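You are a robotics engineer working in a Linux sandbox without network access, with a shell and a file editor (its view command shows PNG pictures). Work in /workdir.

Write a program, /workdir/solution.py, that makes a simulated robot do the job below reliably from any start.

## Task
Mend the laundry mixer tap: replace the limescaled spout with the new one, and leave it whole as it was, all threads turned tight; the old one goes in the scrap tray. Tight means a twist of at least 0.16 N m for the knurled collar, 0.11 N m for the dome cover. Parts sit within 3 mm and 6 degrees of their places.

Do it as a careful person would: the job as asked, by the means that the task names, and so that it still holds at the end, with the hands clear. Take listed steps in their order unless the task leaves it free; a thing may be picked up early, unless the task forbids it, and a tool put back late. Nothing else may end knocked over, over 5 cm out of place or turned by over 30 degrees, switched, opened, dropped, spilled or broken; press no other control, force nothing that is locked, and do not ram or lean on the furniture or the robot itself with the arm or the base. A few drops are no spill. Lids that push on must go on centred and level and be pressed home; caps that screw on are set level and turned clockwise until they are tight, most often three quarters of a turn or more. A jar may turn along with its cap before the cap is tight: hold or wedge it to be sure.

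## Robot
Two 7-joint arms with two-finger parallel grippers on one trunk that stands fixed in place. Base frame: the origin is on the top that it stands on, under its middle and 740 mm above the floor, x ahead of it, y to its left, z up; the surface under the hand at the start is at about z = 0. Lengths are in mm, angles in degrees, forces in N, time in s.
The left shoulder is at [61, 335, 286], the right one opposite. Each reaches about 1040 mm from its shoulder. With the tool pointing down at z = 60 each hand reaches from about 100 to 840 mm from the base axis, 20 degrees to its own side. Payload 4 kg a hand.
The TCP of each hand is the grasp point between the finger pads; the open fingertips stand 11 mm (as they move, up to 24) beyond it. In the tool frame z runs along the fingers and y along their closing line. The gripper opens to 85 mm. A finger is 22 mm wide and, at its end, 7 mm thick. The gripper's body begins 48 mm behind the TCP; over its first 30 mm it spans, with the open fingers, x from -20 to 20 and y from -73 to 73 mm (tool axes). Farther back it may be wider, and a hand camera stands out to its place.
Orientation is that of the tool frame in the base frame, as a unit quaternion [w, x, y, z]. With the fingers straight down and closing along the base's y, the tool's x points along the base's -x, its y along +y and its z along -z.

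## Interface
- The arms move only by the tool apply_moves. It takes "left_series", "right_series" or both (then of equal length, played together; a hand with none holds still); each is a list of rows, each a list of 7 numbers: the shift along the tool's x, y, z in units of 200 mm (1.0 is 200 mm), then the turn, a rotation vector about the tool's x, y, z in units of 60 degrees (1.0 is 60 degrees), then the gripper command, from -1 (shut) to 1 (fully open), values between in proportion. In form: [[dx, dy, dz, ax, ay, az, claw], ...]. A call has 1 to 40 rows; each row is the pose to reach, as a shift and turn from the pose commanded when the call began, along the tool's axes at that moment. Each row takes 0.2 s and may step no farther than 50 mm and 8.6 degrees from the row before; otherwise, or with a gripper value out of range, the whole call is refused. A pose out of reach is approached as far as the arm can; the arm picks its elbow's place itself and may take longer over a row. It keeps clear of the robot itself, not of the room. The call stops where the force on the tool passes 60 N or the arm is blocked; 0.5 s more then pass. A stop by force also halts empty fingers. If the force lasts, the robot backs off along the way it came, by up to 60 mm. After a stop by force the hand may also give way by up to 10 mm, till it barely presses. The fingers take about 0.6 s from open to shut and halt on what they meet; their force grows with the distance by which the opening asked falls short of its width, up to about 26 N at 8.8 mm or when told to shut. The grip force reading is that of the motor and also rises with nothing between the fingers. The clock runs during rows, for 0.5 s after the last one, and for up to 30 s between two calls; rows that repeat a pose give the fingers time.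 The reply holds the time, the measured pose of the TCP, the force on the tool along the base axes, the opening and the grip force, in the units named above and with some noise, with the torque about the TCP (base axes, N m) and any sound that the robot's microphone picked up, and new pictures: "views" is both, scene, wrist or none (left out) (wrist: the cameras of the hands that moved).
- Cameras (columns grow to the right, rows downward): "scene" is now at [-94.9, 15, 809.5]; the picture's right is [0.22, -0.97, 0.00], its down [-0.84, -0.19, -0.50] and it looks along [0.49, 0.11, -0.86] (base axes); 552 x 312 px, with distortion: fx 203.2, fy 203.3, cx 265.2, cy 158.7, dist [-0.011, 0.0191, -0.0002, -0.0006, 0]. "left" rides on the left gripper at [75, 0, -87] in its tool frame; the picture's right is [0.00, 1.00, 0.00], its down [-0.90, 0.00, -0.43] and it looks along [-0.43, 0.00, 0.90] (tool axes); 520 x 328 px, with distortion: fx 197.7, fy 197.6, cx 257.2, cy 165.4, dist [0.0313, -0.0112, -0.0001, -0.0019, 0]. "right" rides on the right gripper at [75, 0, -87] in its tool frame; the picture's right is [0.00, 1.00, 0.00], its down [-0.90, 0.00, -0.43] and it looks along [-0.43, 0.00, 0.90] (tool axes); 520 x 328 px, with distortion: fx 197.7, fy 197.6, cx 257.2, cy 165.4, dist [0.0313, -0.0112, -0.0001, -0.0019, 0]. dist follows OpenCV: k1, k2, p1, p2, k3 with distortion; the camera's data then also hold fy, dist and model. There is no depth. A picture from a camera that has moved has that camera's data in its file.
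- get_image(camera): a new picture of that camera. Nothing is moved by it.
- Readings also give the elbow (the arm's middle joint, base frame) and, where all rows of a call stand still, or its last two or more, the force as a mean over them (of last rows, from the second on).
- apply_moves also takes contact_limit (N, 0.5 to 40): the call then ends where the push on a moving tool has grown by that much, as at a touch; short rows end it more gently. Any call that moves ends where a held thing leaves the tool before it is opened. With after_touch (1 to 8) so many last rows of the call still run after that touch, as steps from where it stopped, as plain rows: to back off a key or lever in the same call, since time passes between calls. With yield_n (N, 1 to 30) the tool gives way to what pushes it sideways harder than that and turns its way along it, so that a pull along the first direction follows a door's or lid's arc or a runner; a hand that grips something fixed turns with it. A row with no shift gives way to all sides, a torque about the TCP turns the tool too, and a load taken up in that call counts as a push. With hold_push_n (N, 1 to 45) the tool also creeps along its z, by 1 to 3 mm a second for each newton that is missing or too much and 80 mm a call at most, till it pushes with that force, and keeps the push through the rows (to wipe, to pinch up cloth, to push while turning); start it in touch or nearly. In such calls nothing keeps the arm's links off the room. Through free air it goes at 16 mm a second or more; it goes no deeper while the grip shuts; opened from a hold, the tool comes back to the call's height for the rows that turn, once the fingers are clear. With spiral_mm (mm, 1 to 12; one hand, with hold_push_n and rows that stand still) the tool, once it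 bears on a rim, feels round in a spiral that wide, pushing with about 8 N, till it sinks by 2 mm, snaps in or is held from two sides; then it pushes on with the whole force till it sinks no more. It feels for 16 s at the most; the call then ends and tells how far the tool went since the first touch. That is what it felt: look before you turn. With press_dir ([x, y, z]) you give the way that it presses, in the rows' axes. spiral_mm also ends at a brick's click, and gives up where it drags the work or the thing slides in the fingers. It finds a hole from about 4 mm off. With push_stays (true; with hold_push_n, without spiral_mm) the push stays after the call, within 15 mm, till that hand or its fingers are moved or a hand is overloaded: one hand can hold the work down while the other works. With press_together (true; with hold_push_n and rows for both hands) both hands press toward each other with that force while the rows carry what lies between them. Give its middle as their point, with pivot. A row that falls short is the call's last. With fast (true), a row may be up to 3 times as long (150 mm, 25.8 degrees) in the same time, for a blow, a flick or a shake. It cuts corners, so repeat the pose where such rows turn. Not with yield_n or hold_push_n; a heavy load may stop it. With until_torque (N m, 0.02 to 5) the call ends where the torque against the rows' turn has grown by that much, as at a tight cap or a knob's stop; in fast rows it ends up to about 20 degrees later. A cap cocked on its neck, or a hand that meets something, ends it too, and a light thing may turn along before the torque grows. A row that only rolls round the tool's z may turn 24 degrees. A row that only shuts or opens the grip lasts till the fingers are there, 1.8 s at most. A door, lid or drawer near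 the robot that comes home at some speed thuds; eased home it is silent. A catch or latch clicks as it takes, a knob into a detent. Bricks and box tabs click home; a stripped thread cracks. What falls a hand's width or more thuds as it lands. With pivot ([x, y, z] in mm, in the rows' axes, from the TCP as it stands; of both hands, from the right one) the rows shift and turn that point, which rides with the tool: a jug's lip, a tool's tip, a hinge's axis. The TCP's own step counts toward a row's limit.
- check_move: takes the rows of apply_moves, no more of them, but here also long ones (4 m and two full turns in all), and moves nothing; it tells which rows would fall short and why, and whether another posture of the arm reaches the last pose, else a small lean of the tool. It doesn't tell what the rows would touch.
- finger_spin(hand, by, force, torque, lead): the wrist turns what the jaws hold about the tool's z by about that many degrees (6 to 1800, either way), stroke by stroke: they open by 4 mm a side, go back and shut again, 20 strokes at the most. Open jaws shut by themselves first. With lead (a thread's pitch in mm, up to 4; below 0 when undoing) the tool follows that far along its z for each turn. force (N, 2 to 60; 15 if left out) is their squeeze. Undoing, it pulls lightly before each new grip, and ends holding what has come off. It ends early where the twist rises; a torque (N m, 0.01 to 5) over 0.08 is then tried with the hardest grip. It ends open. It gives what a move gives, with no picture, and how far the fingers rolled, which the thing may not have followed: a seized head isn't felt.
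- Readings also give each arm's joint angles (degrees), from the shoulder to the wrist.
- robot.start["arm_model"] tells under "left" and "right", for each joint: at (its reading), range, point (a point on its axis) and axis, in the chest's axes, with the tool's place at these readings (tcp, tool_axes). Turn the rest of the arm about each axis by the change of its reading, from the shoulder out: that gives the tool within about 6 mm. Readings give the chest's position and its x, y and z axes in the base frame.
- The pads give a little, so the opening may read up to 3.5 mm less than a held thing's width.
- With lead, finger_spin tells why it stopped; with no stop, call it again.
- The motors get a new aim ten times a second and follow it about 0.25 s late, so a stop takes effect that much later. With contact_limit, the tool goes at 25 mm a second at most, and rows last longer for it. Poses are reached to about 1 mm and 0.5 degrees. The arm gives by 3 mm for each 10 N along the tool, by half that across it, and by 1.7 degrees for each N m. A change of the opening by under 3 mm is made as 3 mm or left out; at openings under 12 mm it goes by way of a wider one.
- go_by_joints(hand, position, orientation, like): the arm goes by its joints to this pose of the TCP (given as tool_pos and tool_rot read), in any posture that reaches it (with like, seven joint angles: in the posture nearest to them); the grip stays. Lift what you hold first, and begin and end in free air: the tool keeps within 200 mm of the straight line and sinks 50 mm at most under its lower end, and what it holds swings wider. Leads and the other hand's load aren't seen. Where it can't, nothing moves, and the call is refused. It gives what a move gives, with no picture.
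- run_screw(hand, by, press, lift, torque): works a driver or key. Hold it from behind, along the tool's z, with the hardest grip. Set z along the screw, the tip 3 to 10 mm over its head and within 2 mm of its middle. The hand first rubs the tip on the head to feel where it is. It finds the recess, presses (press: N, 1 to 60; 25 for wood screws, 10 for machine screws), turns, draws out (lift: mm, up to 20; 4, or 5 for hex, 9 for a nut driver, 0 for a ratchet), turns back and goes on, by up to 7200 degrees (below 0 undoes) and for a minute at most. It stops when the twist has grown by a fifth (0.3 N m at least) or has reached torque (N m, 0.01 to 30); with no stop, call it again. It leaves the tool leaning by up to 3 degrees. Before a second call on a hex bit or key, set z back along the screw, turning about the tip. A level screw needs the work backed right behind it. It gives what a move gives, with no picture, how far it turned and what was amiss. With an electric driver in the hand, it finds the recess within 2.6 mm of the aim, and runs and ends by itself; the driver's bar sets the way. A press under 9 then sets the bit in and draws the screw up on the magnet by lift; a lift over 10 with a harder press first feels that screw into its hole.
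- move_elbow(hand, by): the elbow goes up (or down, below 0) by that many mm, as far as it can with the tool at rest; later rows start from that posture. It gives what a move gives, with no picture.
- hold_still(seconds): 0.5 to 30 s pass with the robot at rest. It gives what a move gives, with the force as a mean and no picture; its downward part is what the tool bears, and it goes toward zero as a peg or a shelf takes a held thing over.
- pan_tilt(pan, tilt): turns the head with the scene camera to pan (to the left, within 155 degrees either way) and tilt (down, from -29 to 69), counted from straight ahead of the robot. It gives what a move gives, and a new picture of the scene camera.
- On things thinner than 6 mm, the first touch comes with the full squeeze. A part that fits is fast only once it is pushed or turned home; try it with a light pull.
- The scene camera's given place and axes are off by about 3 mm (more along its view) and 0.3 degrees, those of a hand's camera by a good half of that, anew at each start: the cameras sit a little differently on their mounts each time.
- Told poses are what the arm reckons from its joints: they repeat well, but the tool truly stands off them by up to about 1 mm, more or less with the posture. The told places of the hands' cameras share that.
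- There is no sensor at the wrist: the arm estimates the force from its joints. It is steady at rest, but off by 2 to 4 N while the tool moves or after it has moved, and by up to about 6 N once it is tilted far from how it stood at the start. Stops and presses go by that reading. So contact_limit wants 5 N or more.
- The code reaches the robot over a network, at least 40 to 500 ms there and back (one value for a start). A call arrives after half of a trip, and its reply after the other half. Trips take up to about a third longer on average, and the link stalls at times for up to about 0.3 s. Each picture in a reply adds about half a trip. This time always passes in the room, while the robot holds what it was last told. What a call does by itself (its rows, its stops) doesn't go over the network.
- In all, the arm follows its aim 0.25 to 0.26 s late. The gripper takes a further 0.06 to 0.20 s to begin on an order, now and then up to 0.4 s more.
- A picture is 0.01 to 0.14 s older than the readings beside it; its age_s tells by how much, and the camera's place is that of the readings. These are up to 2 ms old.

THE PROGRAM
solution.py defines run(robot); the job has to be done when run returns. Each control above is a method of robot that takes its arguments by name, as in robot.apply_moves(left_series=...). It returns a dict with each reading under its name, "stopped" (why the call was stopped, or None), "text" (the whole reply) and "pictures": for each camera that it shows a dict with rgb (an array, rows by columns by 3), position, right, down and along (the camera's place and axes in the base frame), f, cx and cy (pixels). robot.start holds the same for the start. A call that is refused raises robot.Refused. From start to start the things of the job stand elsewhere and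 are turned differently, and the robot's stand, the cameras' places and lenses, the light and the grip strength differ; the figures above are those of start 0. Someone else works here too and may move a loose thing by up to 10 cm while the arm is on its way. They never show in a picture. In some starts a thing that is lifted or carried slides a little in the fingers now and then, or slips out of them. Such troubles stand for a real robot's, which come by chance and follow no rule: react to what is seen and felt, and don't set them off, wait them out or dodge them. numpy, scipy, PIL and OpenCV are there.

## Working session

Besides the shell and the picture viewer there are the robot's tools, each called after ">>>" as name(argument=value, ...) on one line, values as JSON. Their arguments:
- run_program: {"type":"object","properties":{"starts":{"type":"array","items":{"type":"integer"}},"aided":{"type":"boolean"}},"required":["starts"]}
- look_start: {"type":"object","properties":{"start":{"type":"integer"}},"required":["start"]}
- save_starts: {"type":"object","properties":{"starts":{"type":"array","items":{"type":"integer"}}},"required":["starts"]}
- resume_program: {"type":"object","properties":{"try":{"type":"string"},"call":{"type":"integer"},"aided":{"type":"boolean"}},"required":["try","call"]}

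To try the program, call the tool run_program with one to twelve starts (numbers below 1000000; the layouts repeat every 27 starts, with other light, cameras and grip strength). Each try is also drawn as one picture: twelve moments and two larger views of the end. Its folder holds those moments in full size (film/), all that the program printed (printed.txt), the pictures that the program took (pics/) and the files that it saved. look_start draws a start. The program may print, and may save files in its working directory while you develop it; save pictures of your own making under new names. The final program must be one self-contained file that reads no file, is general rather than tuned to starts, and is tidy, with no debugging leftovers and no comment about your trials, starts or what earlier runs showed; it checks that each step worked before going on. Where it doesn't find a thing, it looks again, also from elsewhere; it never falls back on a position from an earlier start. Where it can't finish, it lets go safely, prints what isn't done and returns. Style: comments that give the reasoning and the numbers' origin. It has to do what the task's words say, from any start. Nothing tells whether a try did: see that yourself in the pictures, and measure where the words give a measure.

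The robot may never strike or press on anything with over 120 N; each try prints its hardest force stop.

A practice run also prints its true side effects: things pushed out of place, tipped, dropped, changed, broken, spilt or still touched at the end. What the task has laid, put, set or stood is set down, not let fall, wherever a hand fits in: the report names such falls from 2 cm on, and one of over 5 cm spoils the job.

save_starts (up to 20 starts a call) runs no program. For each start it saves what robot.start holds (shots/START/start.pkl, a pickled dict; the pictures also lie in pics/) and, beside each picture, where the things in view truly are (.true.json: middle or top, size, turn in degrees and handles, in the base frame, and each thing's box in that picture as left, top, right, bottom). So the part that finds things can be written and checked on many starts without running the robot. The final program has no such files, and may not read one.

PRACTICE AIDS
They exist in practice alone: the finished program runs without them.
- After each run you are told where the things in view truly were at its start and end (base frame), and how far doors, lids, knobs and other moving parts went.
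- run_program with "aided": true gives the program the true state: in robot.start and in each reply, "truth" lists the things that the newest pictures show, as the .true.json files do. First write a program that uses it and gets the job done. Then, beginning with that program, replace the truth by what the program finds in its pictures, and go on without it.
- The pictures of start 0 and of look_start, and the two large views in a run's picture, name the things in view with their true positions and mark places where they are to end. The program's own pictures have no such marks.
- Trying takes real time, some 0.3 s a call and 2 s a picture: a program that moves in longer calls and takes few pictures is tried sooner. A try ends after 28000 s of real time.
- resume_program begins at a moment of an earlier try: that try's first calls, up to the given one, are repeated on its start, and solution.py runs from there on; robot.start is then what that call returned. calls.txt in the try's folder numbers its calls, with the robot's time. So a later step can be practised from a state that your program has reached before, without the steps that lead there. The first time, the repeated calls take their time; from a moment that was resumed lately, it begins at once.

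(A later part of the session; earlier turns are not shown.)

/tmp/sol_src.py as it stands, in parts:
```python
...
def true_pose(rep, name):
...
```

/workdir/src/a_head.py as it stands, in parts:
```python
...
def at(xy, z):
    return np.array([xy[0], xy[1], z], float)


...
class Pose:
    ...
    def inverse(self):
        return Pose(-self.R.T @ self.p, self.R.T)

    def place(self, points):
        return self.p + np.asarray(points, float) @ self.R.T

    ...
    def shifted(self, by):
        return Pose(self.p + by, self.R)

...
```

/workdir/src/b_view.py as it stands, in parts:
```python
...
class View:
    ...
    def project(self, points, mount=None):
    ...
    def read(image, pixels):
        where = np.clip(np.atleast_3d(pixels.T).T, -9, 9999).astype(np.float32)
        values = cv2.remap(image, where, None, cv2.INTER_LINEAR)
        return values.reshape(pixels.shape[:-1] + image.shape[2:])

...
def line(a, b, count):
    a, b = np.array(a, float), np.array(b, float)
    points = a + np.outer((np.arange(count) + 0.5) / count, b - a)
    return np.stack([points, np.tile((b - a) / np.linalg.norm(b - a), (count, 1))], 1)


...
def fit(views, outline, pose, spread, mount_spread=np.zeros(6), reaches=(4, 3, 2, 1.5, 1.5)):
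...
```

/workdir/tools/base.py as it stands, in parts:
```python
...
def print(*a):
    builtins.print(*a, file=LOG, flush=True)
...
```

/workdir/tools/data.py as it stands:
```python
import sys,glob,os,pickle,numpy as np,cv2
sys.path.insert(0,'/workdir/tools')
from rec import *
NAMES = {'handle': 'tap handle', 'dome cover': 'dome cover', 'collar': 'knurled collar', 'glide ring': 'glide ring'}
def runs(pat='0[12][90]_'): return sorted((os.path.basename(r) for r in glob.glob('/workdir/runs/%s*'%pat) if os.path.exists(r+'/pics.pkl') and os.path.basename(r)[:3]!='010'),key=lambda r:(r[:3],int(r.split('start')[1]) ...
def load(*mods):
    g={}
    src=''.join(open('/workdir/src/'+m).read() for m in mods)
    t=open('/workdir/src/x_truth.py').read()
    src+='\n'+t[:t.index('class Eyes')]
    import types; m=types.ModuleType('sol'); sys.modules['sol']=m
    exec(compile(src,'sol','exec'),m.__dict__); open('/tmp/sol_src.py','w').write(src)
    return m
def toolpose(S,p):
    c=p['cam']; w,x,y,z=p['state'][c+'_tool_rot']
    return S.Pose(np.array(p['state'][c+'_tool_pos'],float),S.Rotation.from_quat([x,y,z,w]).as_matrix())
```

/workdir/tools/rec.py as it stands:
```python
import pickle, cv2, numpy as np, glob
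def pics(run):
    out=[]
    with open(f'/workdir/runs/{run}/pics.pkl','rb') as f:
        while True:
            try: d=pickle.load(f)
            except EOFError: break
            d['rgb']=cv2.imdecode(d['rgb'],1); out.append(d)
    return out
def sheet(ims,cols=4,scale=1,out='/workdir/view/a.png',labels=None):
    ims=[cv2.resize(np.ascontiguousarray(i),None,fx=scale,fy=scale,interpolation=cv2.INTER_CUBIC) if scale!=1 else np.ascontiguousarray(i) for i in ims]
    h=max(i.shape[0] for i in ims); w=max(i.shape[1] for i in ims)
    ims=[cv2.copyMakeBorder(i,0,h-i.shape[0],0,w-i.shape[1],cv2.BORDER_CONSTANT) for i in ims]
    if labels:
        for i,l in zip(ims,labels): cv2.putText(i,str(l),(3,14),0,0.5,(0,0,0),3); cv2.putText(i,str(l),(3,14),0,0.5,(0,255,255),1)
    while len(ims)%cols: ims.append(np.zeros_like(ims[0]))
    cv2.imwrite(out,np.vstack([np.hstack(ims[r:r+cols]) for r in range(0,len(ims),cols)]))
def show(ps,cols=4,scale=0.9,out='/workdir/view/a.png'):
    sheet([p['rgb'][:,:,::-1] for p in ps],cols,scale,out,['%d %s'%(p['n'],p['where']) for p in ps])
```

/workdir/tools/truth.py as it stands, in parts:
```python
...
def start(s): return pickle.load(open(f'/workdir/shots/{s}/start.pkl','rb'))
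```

View /workdir/view/a.png

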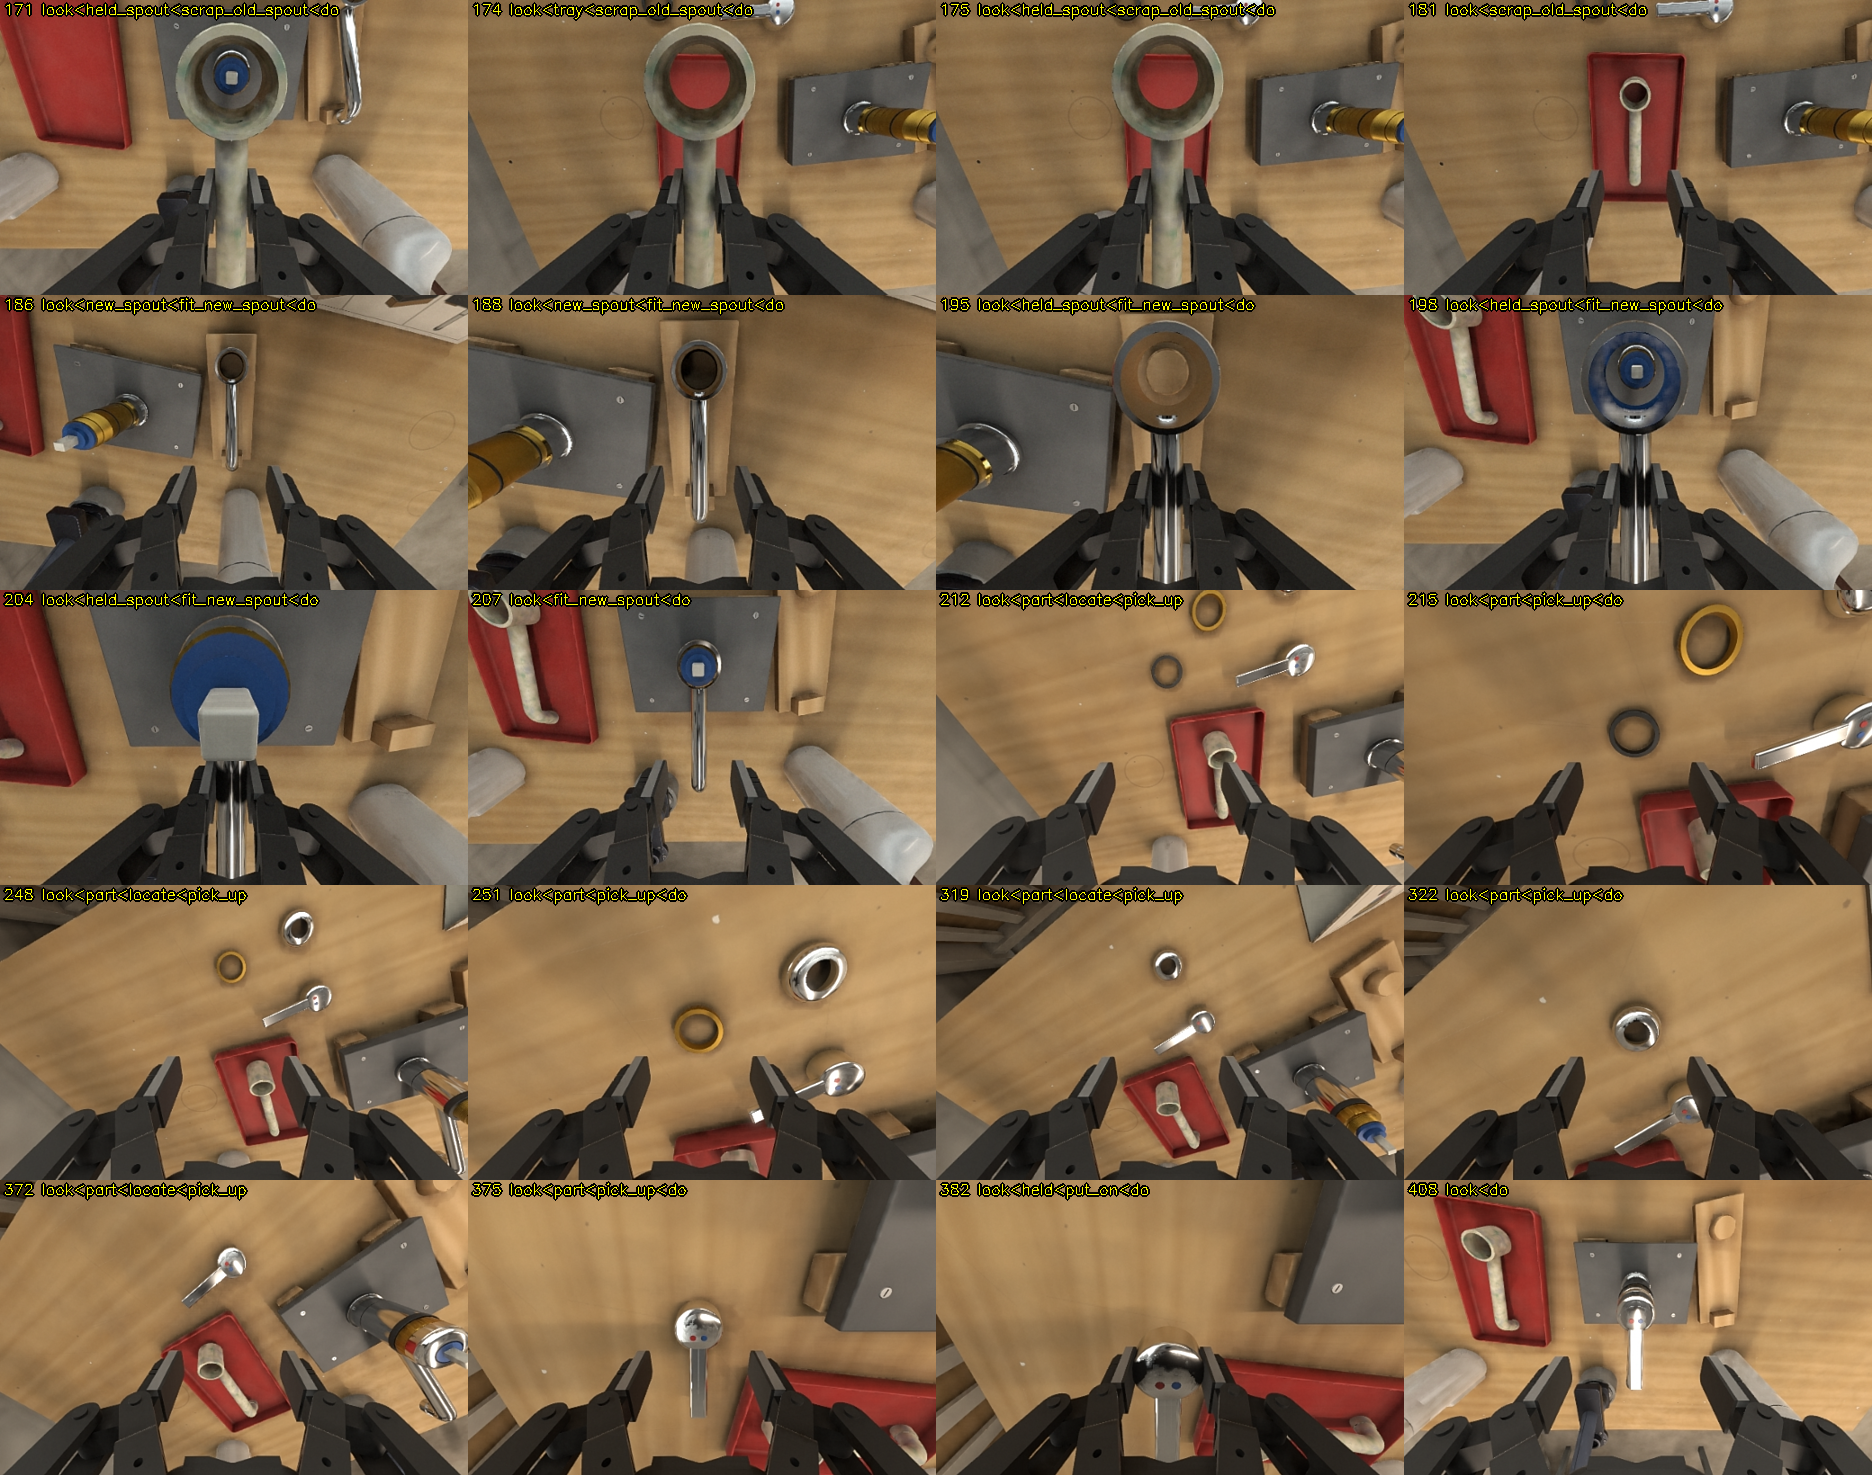

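```bash
cd /workdir && cat > /tmp/crop.py <<'EOF'
import sys; sys.path.insert(0,'/workdir/tools')
from data import *
S=load('a_head.py','b_view.py','b_things.py')
def crop(p,P,r=60,outline=None,scale=5,mount=np.zeros(6),z=10):
    v=S.View(p,mount=mount); c=v.project(P.place([[0,0,z]]))[0]
    M=np.array([[scale,0,-(c[0]-r)*scale],[0,scale,-(c[1]-r)*scale]])
    im=cv2.warpAffine(p['rgb'][:,:,::-1],M,(2*r*scale,2*r*scale),flags=cv2.INTER_CUBIC)
    if outline:
        pts=outline(P.inverse().place(v.position))[:,0]
        for u in v.project(P.place(pts)): cv2.circle(im,tuple(int(round(a*16)) for a in M@[u[0],u[1],1]),20,(0,255,0),-1,shift=4)
    return im
if __name__=='__main__':
    ims=[]
    for r in ('020_start5','020_start8','020_start14'):
        ps=pics(r)
        for name in ('tap handle','dome cover'):
            n=0
            for p in ps:
                if p['cam']=='scene': continue
                P=S.true_pose(p,name)
                if P is None or P.p[2]>5: continue
                v=S.View(p); u=v.project(P.p[None])[0]
                d=np.linalg.norm(v.position-P.p); lat=np.linalg.norm((v.position-P.p)[:2])
                if d<190 and lat>90 and 50<u[0]<470 and 40<u[1]<190 and n<2: ims.append(crop(p,P,50,scale=4)); n+=1
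    sheet(ims,4)
EOF
python /tmp/crop.py
```

```text
(no output)
```

View /workdir/view/a.png

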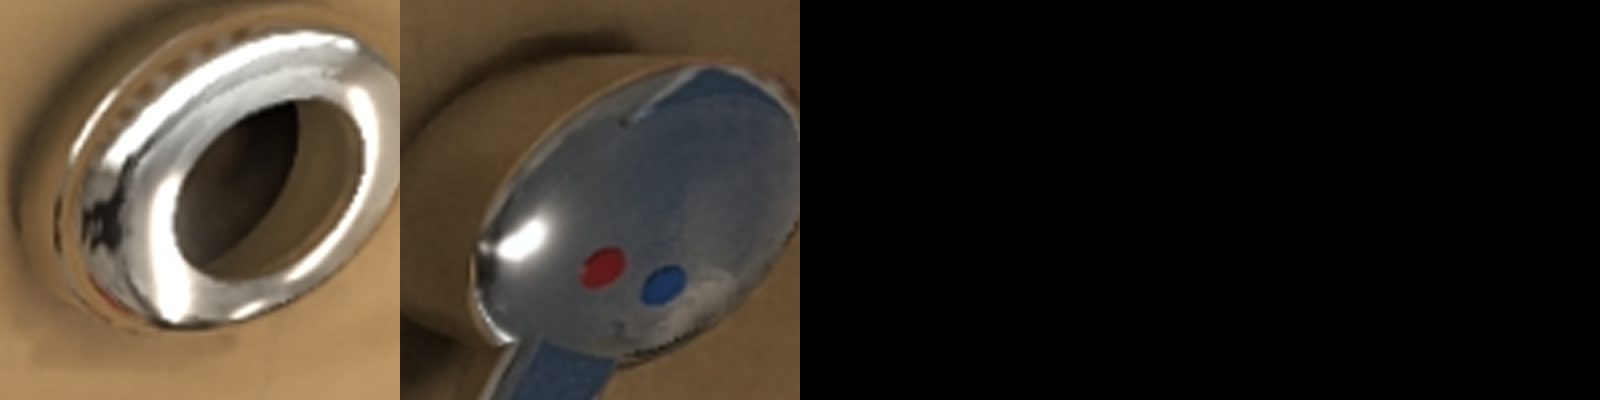

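```bash
cd /workdir && cat > /tmp/mounts.py <<'EOF'
import sys; sys.path.insert(0,'/workdir/tools')
from data import *
S=load('a_head.py','b_view.py','b_things.py')
out={}
for r in runs():
    ps=pics(r); st=pickle.load(open(f'/workdir/runs/{r}/start.pkl','rb'))
    tap=S.Pose(S.at(S.true_pose(st,'dome cover').p,0),S.true_pose(st,'tap handle').R)
    for side in ('left','right'):
        vs=[S.View(p,85) for p in ps if p['cam']==side and 'calibrate' in p['where']]
        if not vs: continue
        P,sup,m=S.fit(vs,S.plate_outline,tap.shifted([4,-3,0]),[20,20,0,0,0,10],[1.5,1.5,2,.2,.2,.2],reaches=(10,6,3,2,1.5,1.5))
        out[r,side]=m; print(r,side,np.round(P.p-tap.p,2)[:2],round(sup,2),np.round(m,2))
pickle.dump(out,open('/tmp/mounts.pkl','wb'))
EOF
python /tmp/mounts.py
cat > /tmp/avg.py <<'EOF'
import sys; sys.path.insert(0,'/workdir/tools')
from data import *
S=load('a_head.py','b_view.py','b_things.py')
M=pickle.load(open('/tmp/mounts.pkl','rb'))
g=np.stack(np.meshgrid(np.arange(-35,115,0.25),np.arange(-35,35,0.25),[0.0]),-1)[:,:,0]
acc={}
for r in runs():
    for p in pics(r):
        if p['cam']=='scene' or not ('part<' in p['where']): continue
        P=S.true_pose(p,'tap handle')
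        if P is None or P.p[2]>5: continue
        v=S.View(p,mount=M[r,p['cam']]); d=np.linalg.norm(v.position-P.p)
        if d>260: continue
        for z in (22,26,30,34,38,42):
            u=v.project(P.place(g+[0,0,z]))
            if u[...,1].max()>300 or u.min()<0 or u[...,0].max()>519: continue
            im=v.read(v.colour,u)
            e=np.sqrt((cv2.Sobel(im,cv2.CV_32F,1,0)**2+cv2.Sobel(im,cv2.CV_32F,0,1)**2).sum(-1)); e=e/(e+0.3)
            a=acc.setdefault(z,[0,0,0]); a[0]=a[0]+e; a[1]=a[1]+v.read(v.rgb,u); a[2]+=1
ims=[];lab=[]
for z,a in acc.items():
    e=a[0]/a[2]; ims+= [np.dstack([np.uint8(e/e.max()*255)]*3), np.uint8(a[1]/a[2])[:,:,::-1]]; lab+=['z%d n%d'%(z,a[2]),'']
for im in ims:
    for x in range(-30,111,10): cv2.line(im,((x+35)*4,274),((x+35)*4,280),(0,255,0),1)
sheet(ims,2,labels=lab)
EOF
python /tmp/avg.py
```

```text
019_start10 left [-0.7  0. ] 0.78 [ 0.05 -0.25  0.95 -0.04  0.09  0.04]
019_start10 right [ 0.75 -0.82] 0.78 [-0.52  1.02 -0.27 -0.22 -0.01 -0.  ]
019_start17 right [-0.3  -0.24] 0.79 [ 0.66 -0.71 -1.73  0.02  0.05  0.02]
020_start2 left [ 0.53 -0.06] 0.81 [-0.65  0.35 -1.68 -0.07  0.03  0.02]
020_start2 right [-0.66 -0.74] 0.8 [ 0.62  1.11 -2.14 -0.29  0.08  0.03]
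020_start5 left [ 1.18 -0.92] 0.8 [-0.25  0.81  2.94 -0.07  0.07  0.03]
020_start5 right [ 1.05 -0.88] 0.81 [ 0.24 -0.8   2.81 -0.04  0.08  0.04]
020_start8 left [-0.77 -1.97] 0.83 [ 1.14  0.6  -4.26  0.02  0.12  0.05]
020_start8 right [-1.24 -0.04] 0.85 [ 0.95  0.95 -5.27  0.12  0.06  0.02]
020_start9 left [0.54 0.31] 0.8 [ 0.62  0.42  0.44 -0.06  0.06  0.02]
020_start9 right [ 0.86 -0.22] 0.75 [ 0.94  1.04  2.27 -0.19  0.15  0.06]
020_start14 left [0.67 0.07] 0.78 [-0.28  0.72  2.59 -0.1   0.13  0.06]
020_start14 right [ 0.53 -0.65] 0.85 [-1.47 -0.12  0.65 -0.23 -0.    0.01]
020_start15 left [ 0.3 -0.2] 0.69 [ 0.44 -0.15  2.19 -0.05  0.11  0.04]
020_start21 left [0.54 0.89] 0.81 [ 0.64  2.19 -1.83 -0.19  0.19  0.08]
020_start21 right [ 0.3  -0.38] 0.79 [ 0.11  1.    1.21 -0.21  0.06  0.03]
020_start24 left [-0.24 -0.75] 0.8 [ 0.15  0.73  0.41 -0.15  0.06  0.03]
020_start26 left [ 0.14 -0.38] 0.78 [ 1.16 -0.02 -2.55  0.11  0.05  0.01]
020_start26 right [-0.71 -0.93] 0.83 [0.31 0.72 0.9  0.04 0.14 0.07]
020_start28 left [ 0.62 -0.53] 0.82 [-1.    1.42  2.34 -0.22  0.02  0.02]
020_start28 right [ 0.18 -0.55] 0.84 [ 0.36  0.72 -0.15 -0.11  0.04  0.01]
020_start33 left [-0.28 -0.7 ] 0.77 [ 1.48  1.16 -2.47 -0.13  0.09  0.03]
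020_start38 left [0.37 0.66] 0.8 [ 0.17 -0.82 -4.14  0.12 -0.07 -0.04]
020_start38 right [ 0.04 -0.07] 0.8 [-0.12  0.99  0.6   0.05  0.03  0.02]Traceback (most recent call last):
  File "/tmp/avg.py", line 24, in <module>
    for x in range(-30,111,10): cv2.line(im,((x+35)*4,274),((x+35)*4,280),(0,255,0),1)
                                ~~~~~~~~^^^^^^^^^^^^^^^^^^^^^^^^^^^^^^^^^^^^^^^^^^^^^^
cv2.error: OpenCV(4.12.0) :-1: error: (-5:Bad argument) in function 'line'
> Overload resolution failed:
>  - Layout of the output array img is incompatible with cv::Mat
>  - Expected Ptr<cv::UMat> for argument 'img'
```

View /workdir/view/a.png

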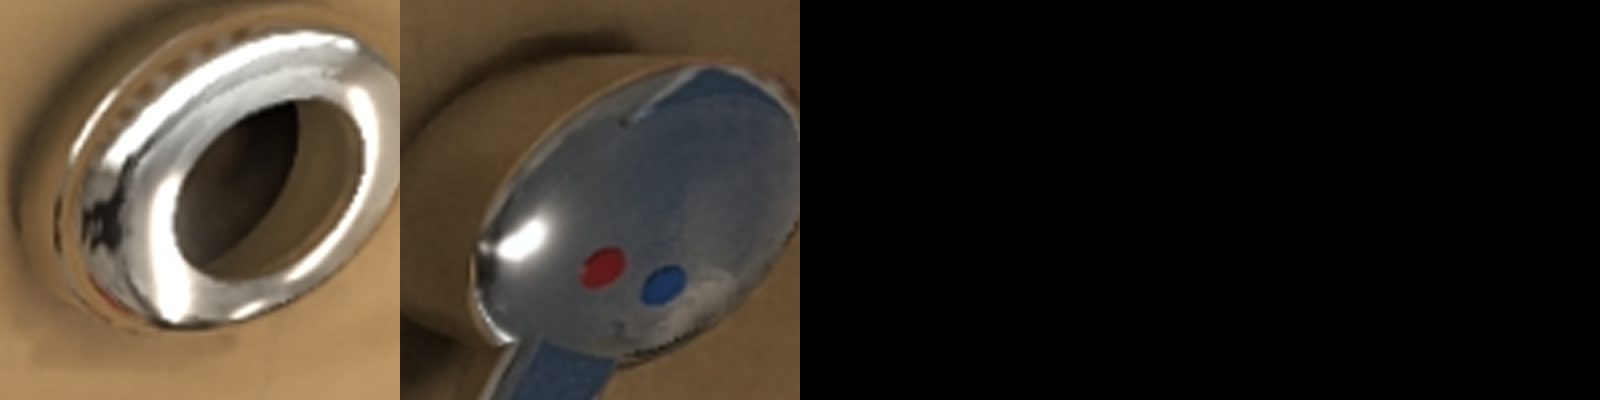

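```bash
cd /workdir && sed -i 's/np.uint8(a\[1\]\/a\[2\])\[:,:,::-1\]\]/np.uint8(a[1]\/a[2])[:,:,::-1].copy()]/' /tmp/avg.py && python /tmp/avg.py
```

```text
(no output)
```

View /workdir/view/a.png

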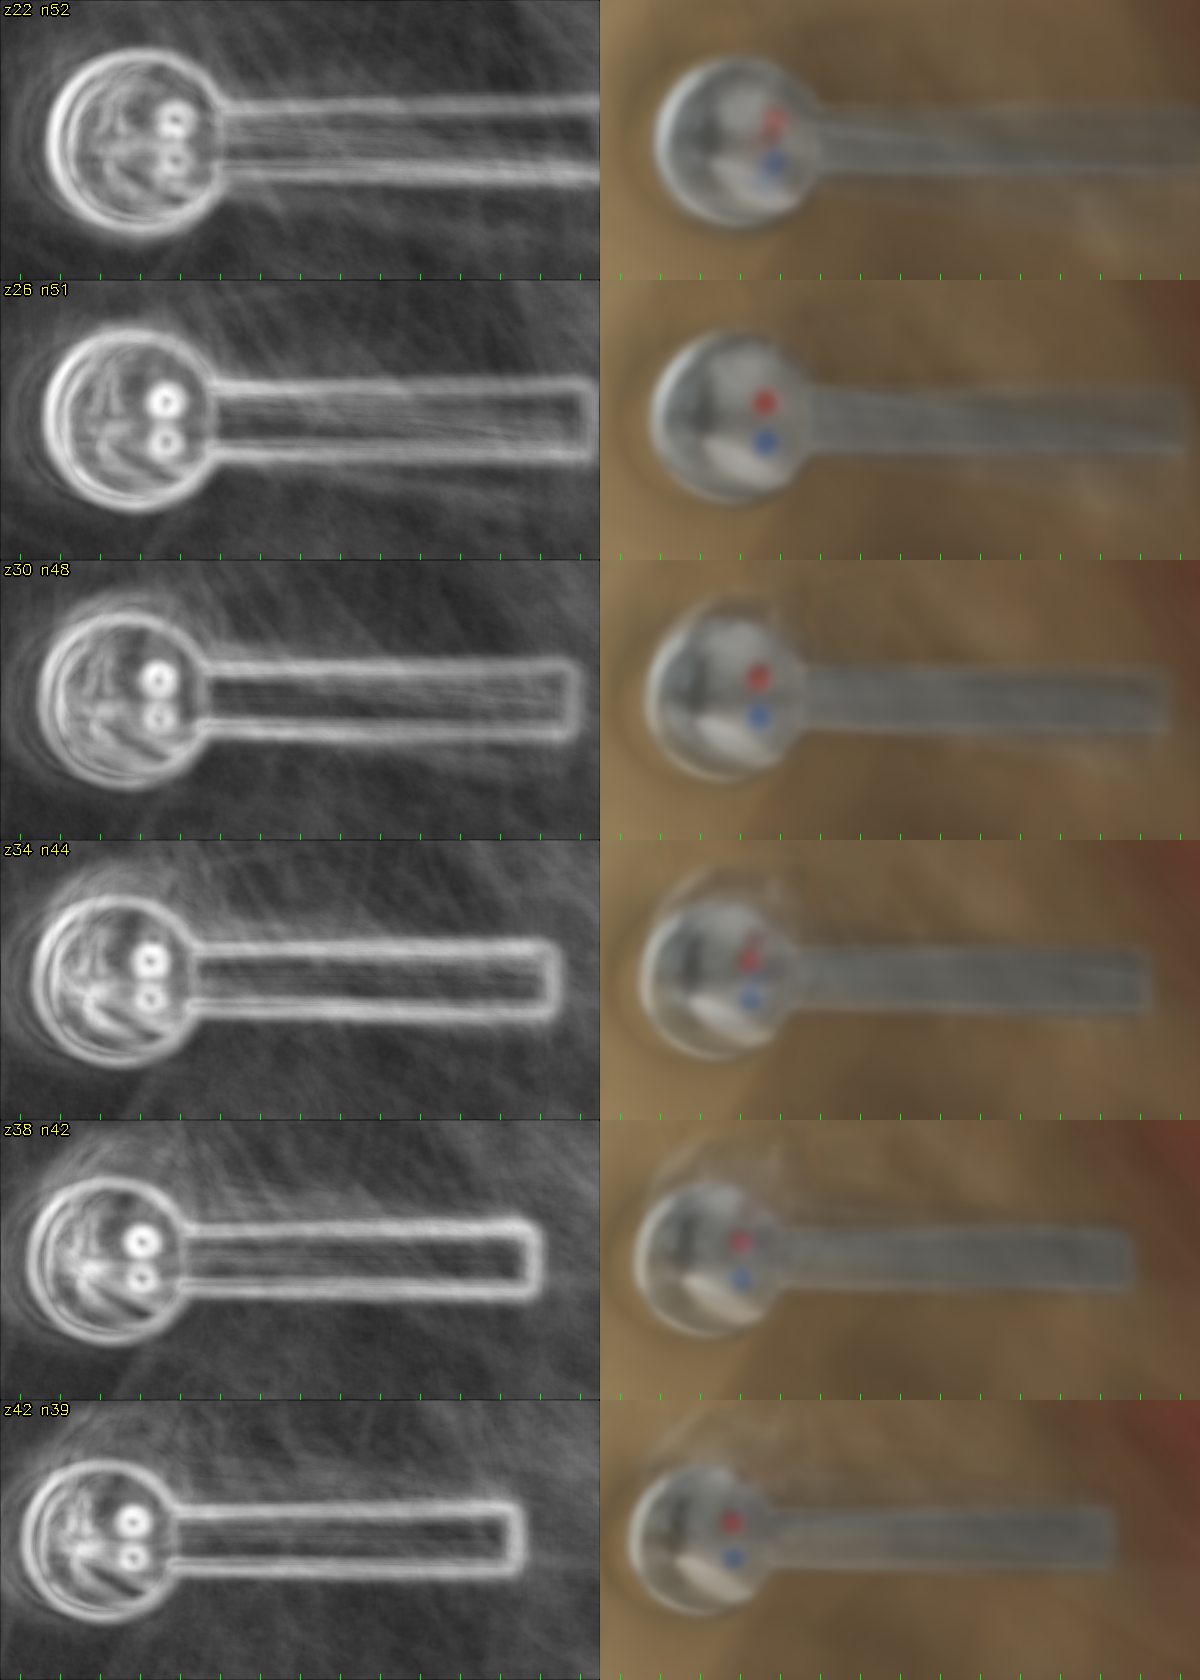

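```bash
cd /workdir && cat > /tmp/avg2.py <<'EOF'
import sys; sys.path.insert(0,'/workdir/tools')
from data import *
sys.path.insert(0,'/tmp')
from crop import crop,S
M=pickle.load(open('/tmp/mounts.pkl','rb'))
ims=[]
for r in ('020_start5','020_start8'):
    ps=pics(r); st=pickle.load(open(f'/workdir/runs/{r}/start.pkl','rb'))
    tap=S.Pose(S.at(S.true_pose(st,'dome cover').p,0),S.true_pose(st,'tap handle').R)
    for p in ps:
        if 'calibrate<use<plan' in p['where'] or p['where'] in('look<fit_new_spout<do',) : ims.append(crop(p,tap,35,scale=5,z=172))
    d=[p for p in ps if p['where']=='look<do']
    for p in d[:3]: ims.append(crop(p,tap,35,scale=5,z=172))
sheet(ims,4)
EOF
python /tmp/avg2.py
```

```text
(no output)
```

View /workdir/view/a.png

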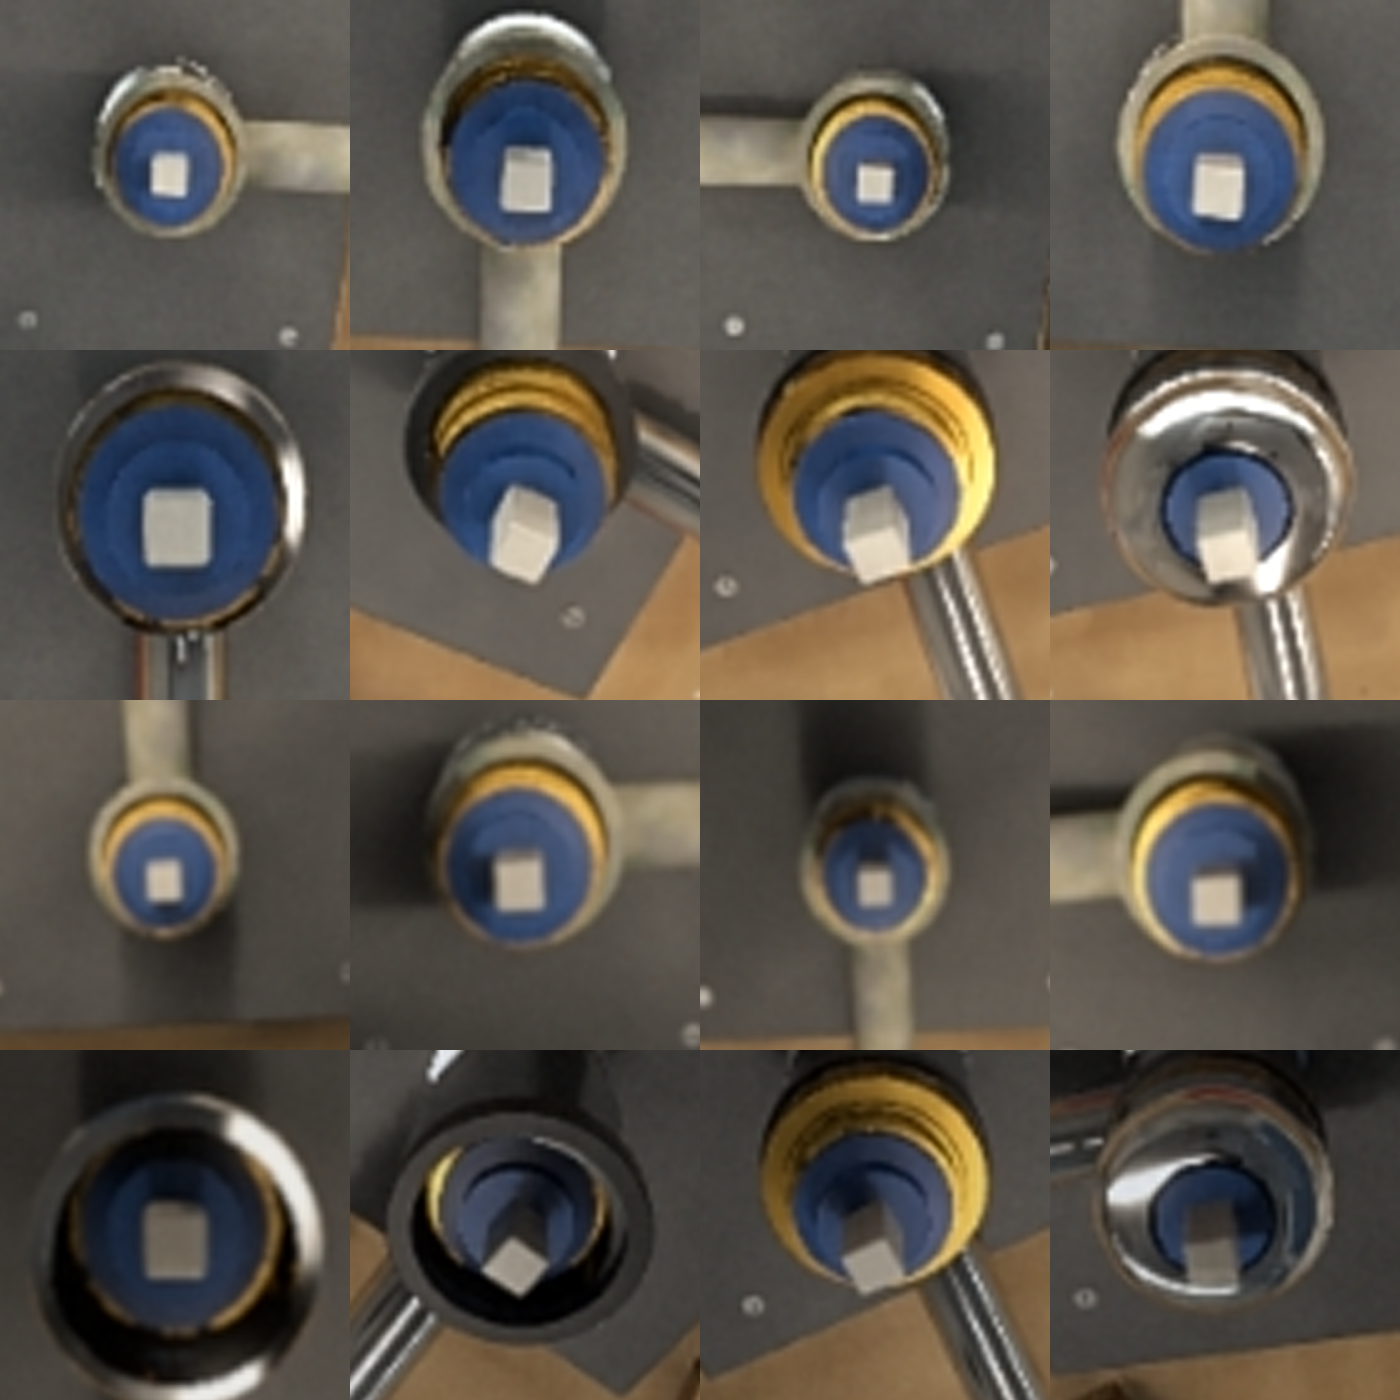

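```bash
cd /workdir && cat > /tmp/avg3.py <<'EOF'
import sys; sys.path.insert(0,'/workdir/tools')
from data import *
S=load('a_head.py','b_view.py','b_things.py')
M=pickle.load(open('/tmp/mounts.pkl','rb'))
g=np.stack(np.meshgrid(np.arange(-35,195,0.25),np.arange(-35,35,0.25),[0.0]),-1)[:,:,0]
acc={}
for r in runs():
    for p in pics(r):
        if p['cam']=='scene' or not ('new_spout<fit' in p['where'] and 'look<new' in p['where'] or 'held_spout<fit' in p['where']): continue
        P=S.true_pose(p,'new spout')
        v=S.View(p,mount=M[r,p['cam']]*[1,1,0.3,1,1,1]); d=P.inverse().place(v.position)
        if d[2]<100: continue
        key='hand' if d[2]<150 else 'near' if d[2]<260 else 'far'
        for z in (52,'t') if key!='hand' else (52,0):
            zz=g[...,:1]*0+z if z!='t' else 28+(np.minimum(g[...,:1],150)-24)*0.306
            u=v.project(P.place(g+zz*S.UP))
            im=v.read(v.colour,u)
            e=np.sqrt((cv2.Sobel(im,cv2.CV_32F,1,0)**2+cv2.Sobel(im,cv2.CV_32F,0,1)**2).sum(-1)); e=e/(e+0.3)
            a=acc.setdefault((key,z),[0,0,0]); a[0]=a[0]+e; a[1]=a[1]+v.read(v.rgb,u); a[2]+=1
ims=[];lab=[]
for z,a in acc.items():
    e=a[0]/a[2]; ims+= [np.dstack([np.uint8(e/e.max()*255)]*3), np.uint8(a[1]/a[2])[:,:,::-1].copy()]; lab+=['z%s n%d'%(z,a[2]),'']
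    rr=np.hypot(g[...,0],g[...,1]); m=g[...,0]<10
    print(z,' '.join('%.1f:%.2f'%(x,e[m&(abs(rr-x)<0.25)].mean()) for x in np.arange(17,27,0.5)))
    if z[1]=='t': print(' '.join('%.1f:%.2f'%(x,e[(g[...,0]>40)&(g[...,0]<130)&(abs(abs(g[...,1])-x)<0.25)].mean()) for x in np.arange(7,13,0.5)))
for im in ims:
    for x in range(-30,191,10): cv2.line(im,((x+35)*4,274),((x+35)*4,280),(0,255,0),1)
sheet(ims,2,labels=lab)
EOF
python /tmp/avg3.py
```

```text
('far', 52) 17.0:0.53 17.5:0.57 18.0:0.61 18.5:0.63 19.0:0.63 19.5:0.62 20.0:0.58 20.5:0.52 21.0:0.45 21.5:0.41 22.0:0.41 22.5:0.44 23.0:0.46 23.5:0.48 24.0:0.48 24.5:0.46 25.0:0.42 25.5:0.37 26.0:0.32 26.5:0.27
('far', 't') 17.0:0.44 17.5:0.47 18.0:0.49 18.5:0.51 19.0:0.54 19.5:0.55 20.0:0.57 20.5:0.56 21.0:0.56 21.5:0.55 22.0:0.54 22.5:0.51 23.0:0.47 23.5:0.43 24.0:0.41 24.5:0.40 25.0:0.40 25.5:0.41 26.0:0.41 26.5:0.41
7.0:0.39 7.5:0.41 8.0:0.44 8.5:0.45 9.0:0.43 9.5:0.41 10.0:0.38 10.5:0.34 11.0:0.28 11.5:0.24 12.0:0.20 12.5:0.17
('near', 52) 17.0:0.58 17.5:0.58 18.0:0.57 18.5:0.57 19.0:0.59 19.5:0.61 20.0:0.60 20.5:0.56 21.0:0.50 21.5:0.44 22.0:0.43 22.5:0.45 23.0:0.49 23.5:0.50 24.0:0.50 24.5:0.47 25.0:0.40 25.5:0.32 26.0:0.27 26.5:0.23
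('near', 't') 17.0:0.53 17.5:0.56 18.0:0.59 18.5:0.62 19.0:0.62 19.5:0.58 20.0:0.55 20.5:0.51 21.0:0.48 21.5:0.47 22.0:0.49 22.5:0.53 23.0:0.56 23.5:0.56 24.0:0.53 24.5:0.47 25.0:0.41 25.5:0.38 26.0:0.37 26.5:0.39
7.0:0.46 7.5:0.51 8.0:0.52 8.5:0.53 9.0:0.50 9.5:0.47 10.0:0.42 10.5:0.39 11.0:0.32 11.5:0.28 12.0:0.23 12.5:0.19
('hand', 52) 17.0:0.41 17.5:0.41 18.0:0.42 18.5:0.44 19.0:0.47 19.5:0.50 20.0:0.51 20.5:0.51 21.0:0.49 21.5:0.46 22.0:0.44 22.5:0.45 23.0:0.47 23.5:0.51 24.0:0.52 24.5:0.48 25.0:0.43 25.5:0.36 26.0:0.31 26.5:0.28
('hand', 0) 17.0:0.35 17.5:0.34 18.0:0.33 18.5:0.34 19.0:0.35 19.5:0.37 20.0:0.40 20.5:0.43 21.0:0.43 21.5:0.41 22.0:0.39 22.5:0.37 23.0:0.37 23.5:0.36 24.0:0.35 24.5:0.35 25.0:0.34 25.5:0.34 26.0:0.35 26.5:0.36
```

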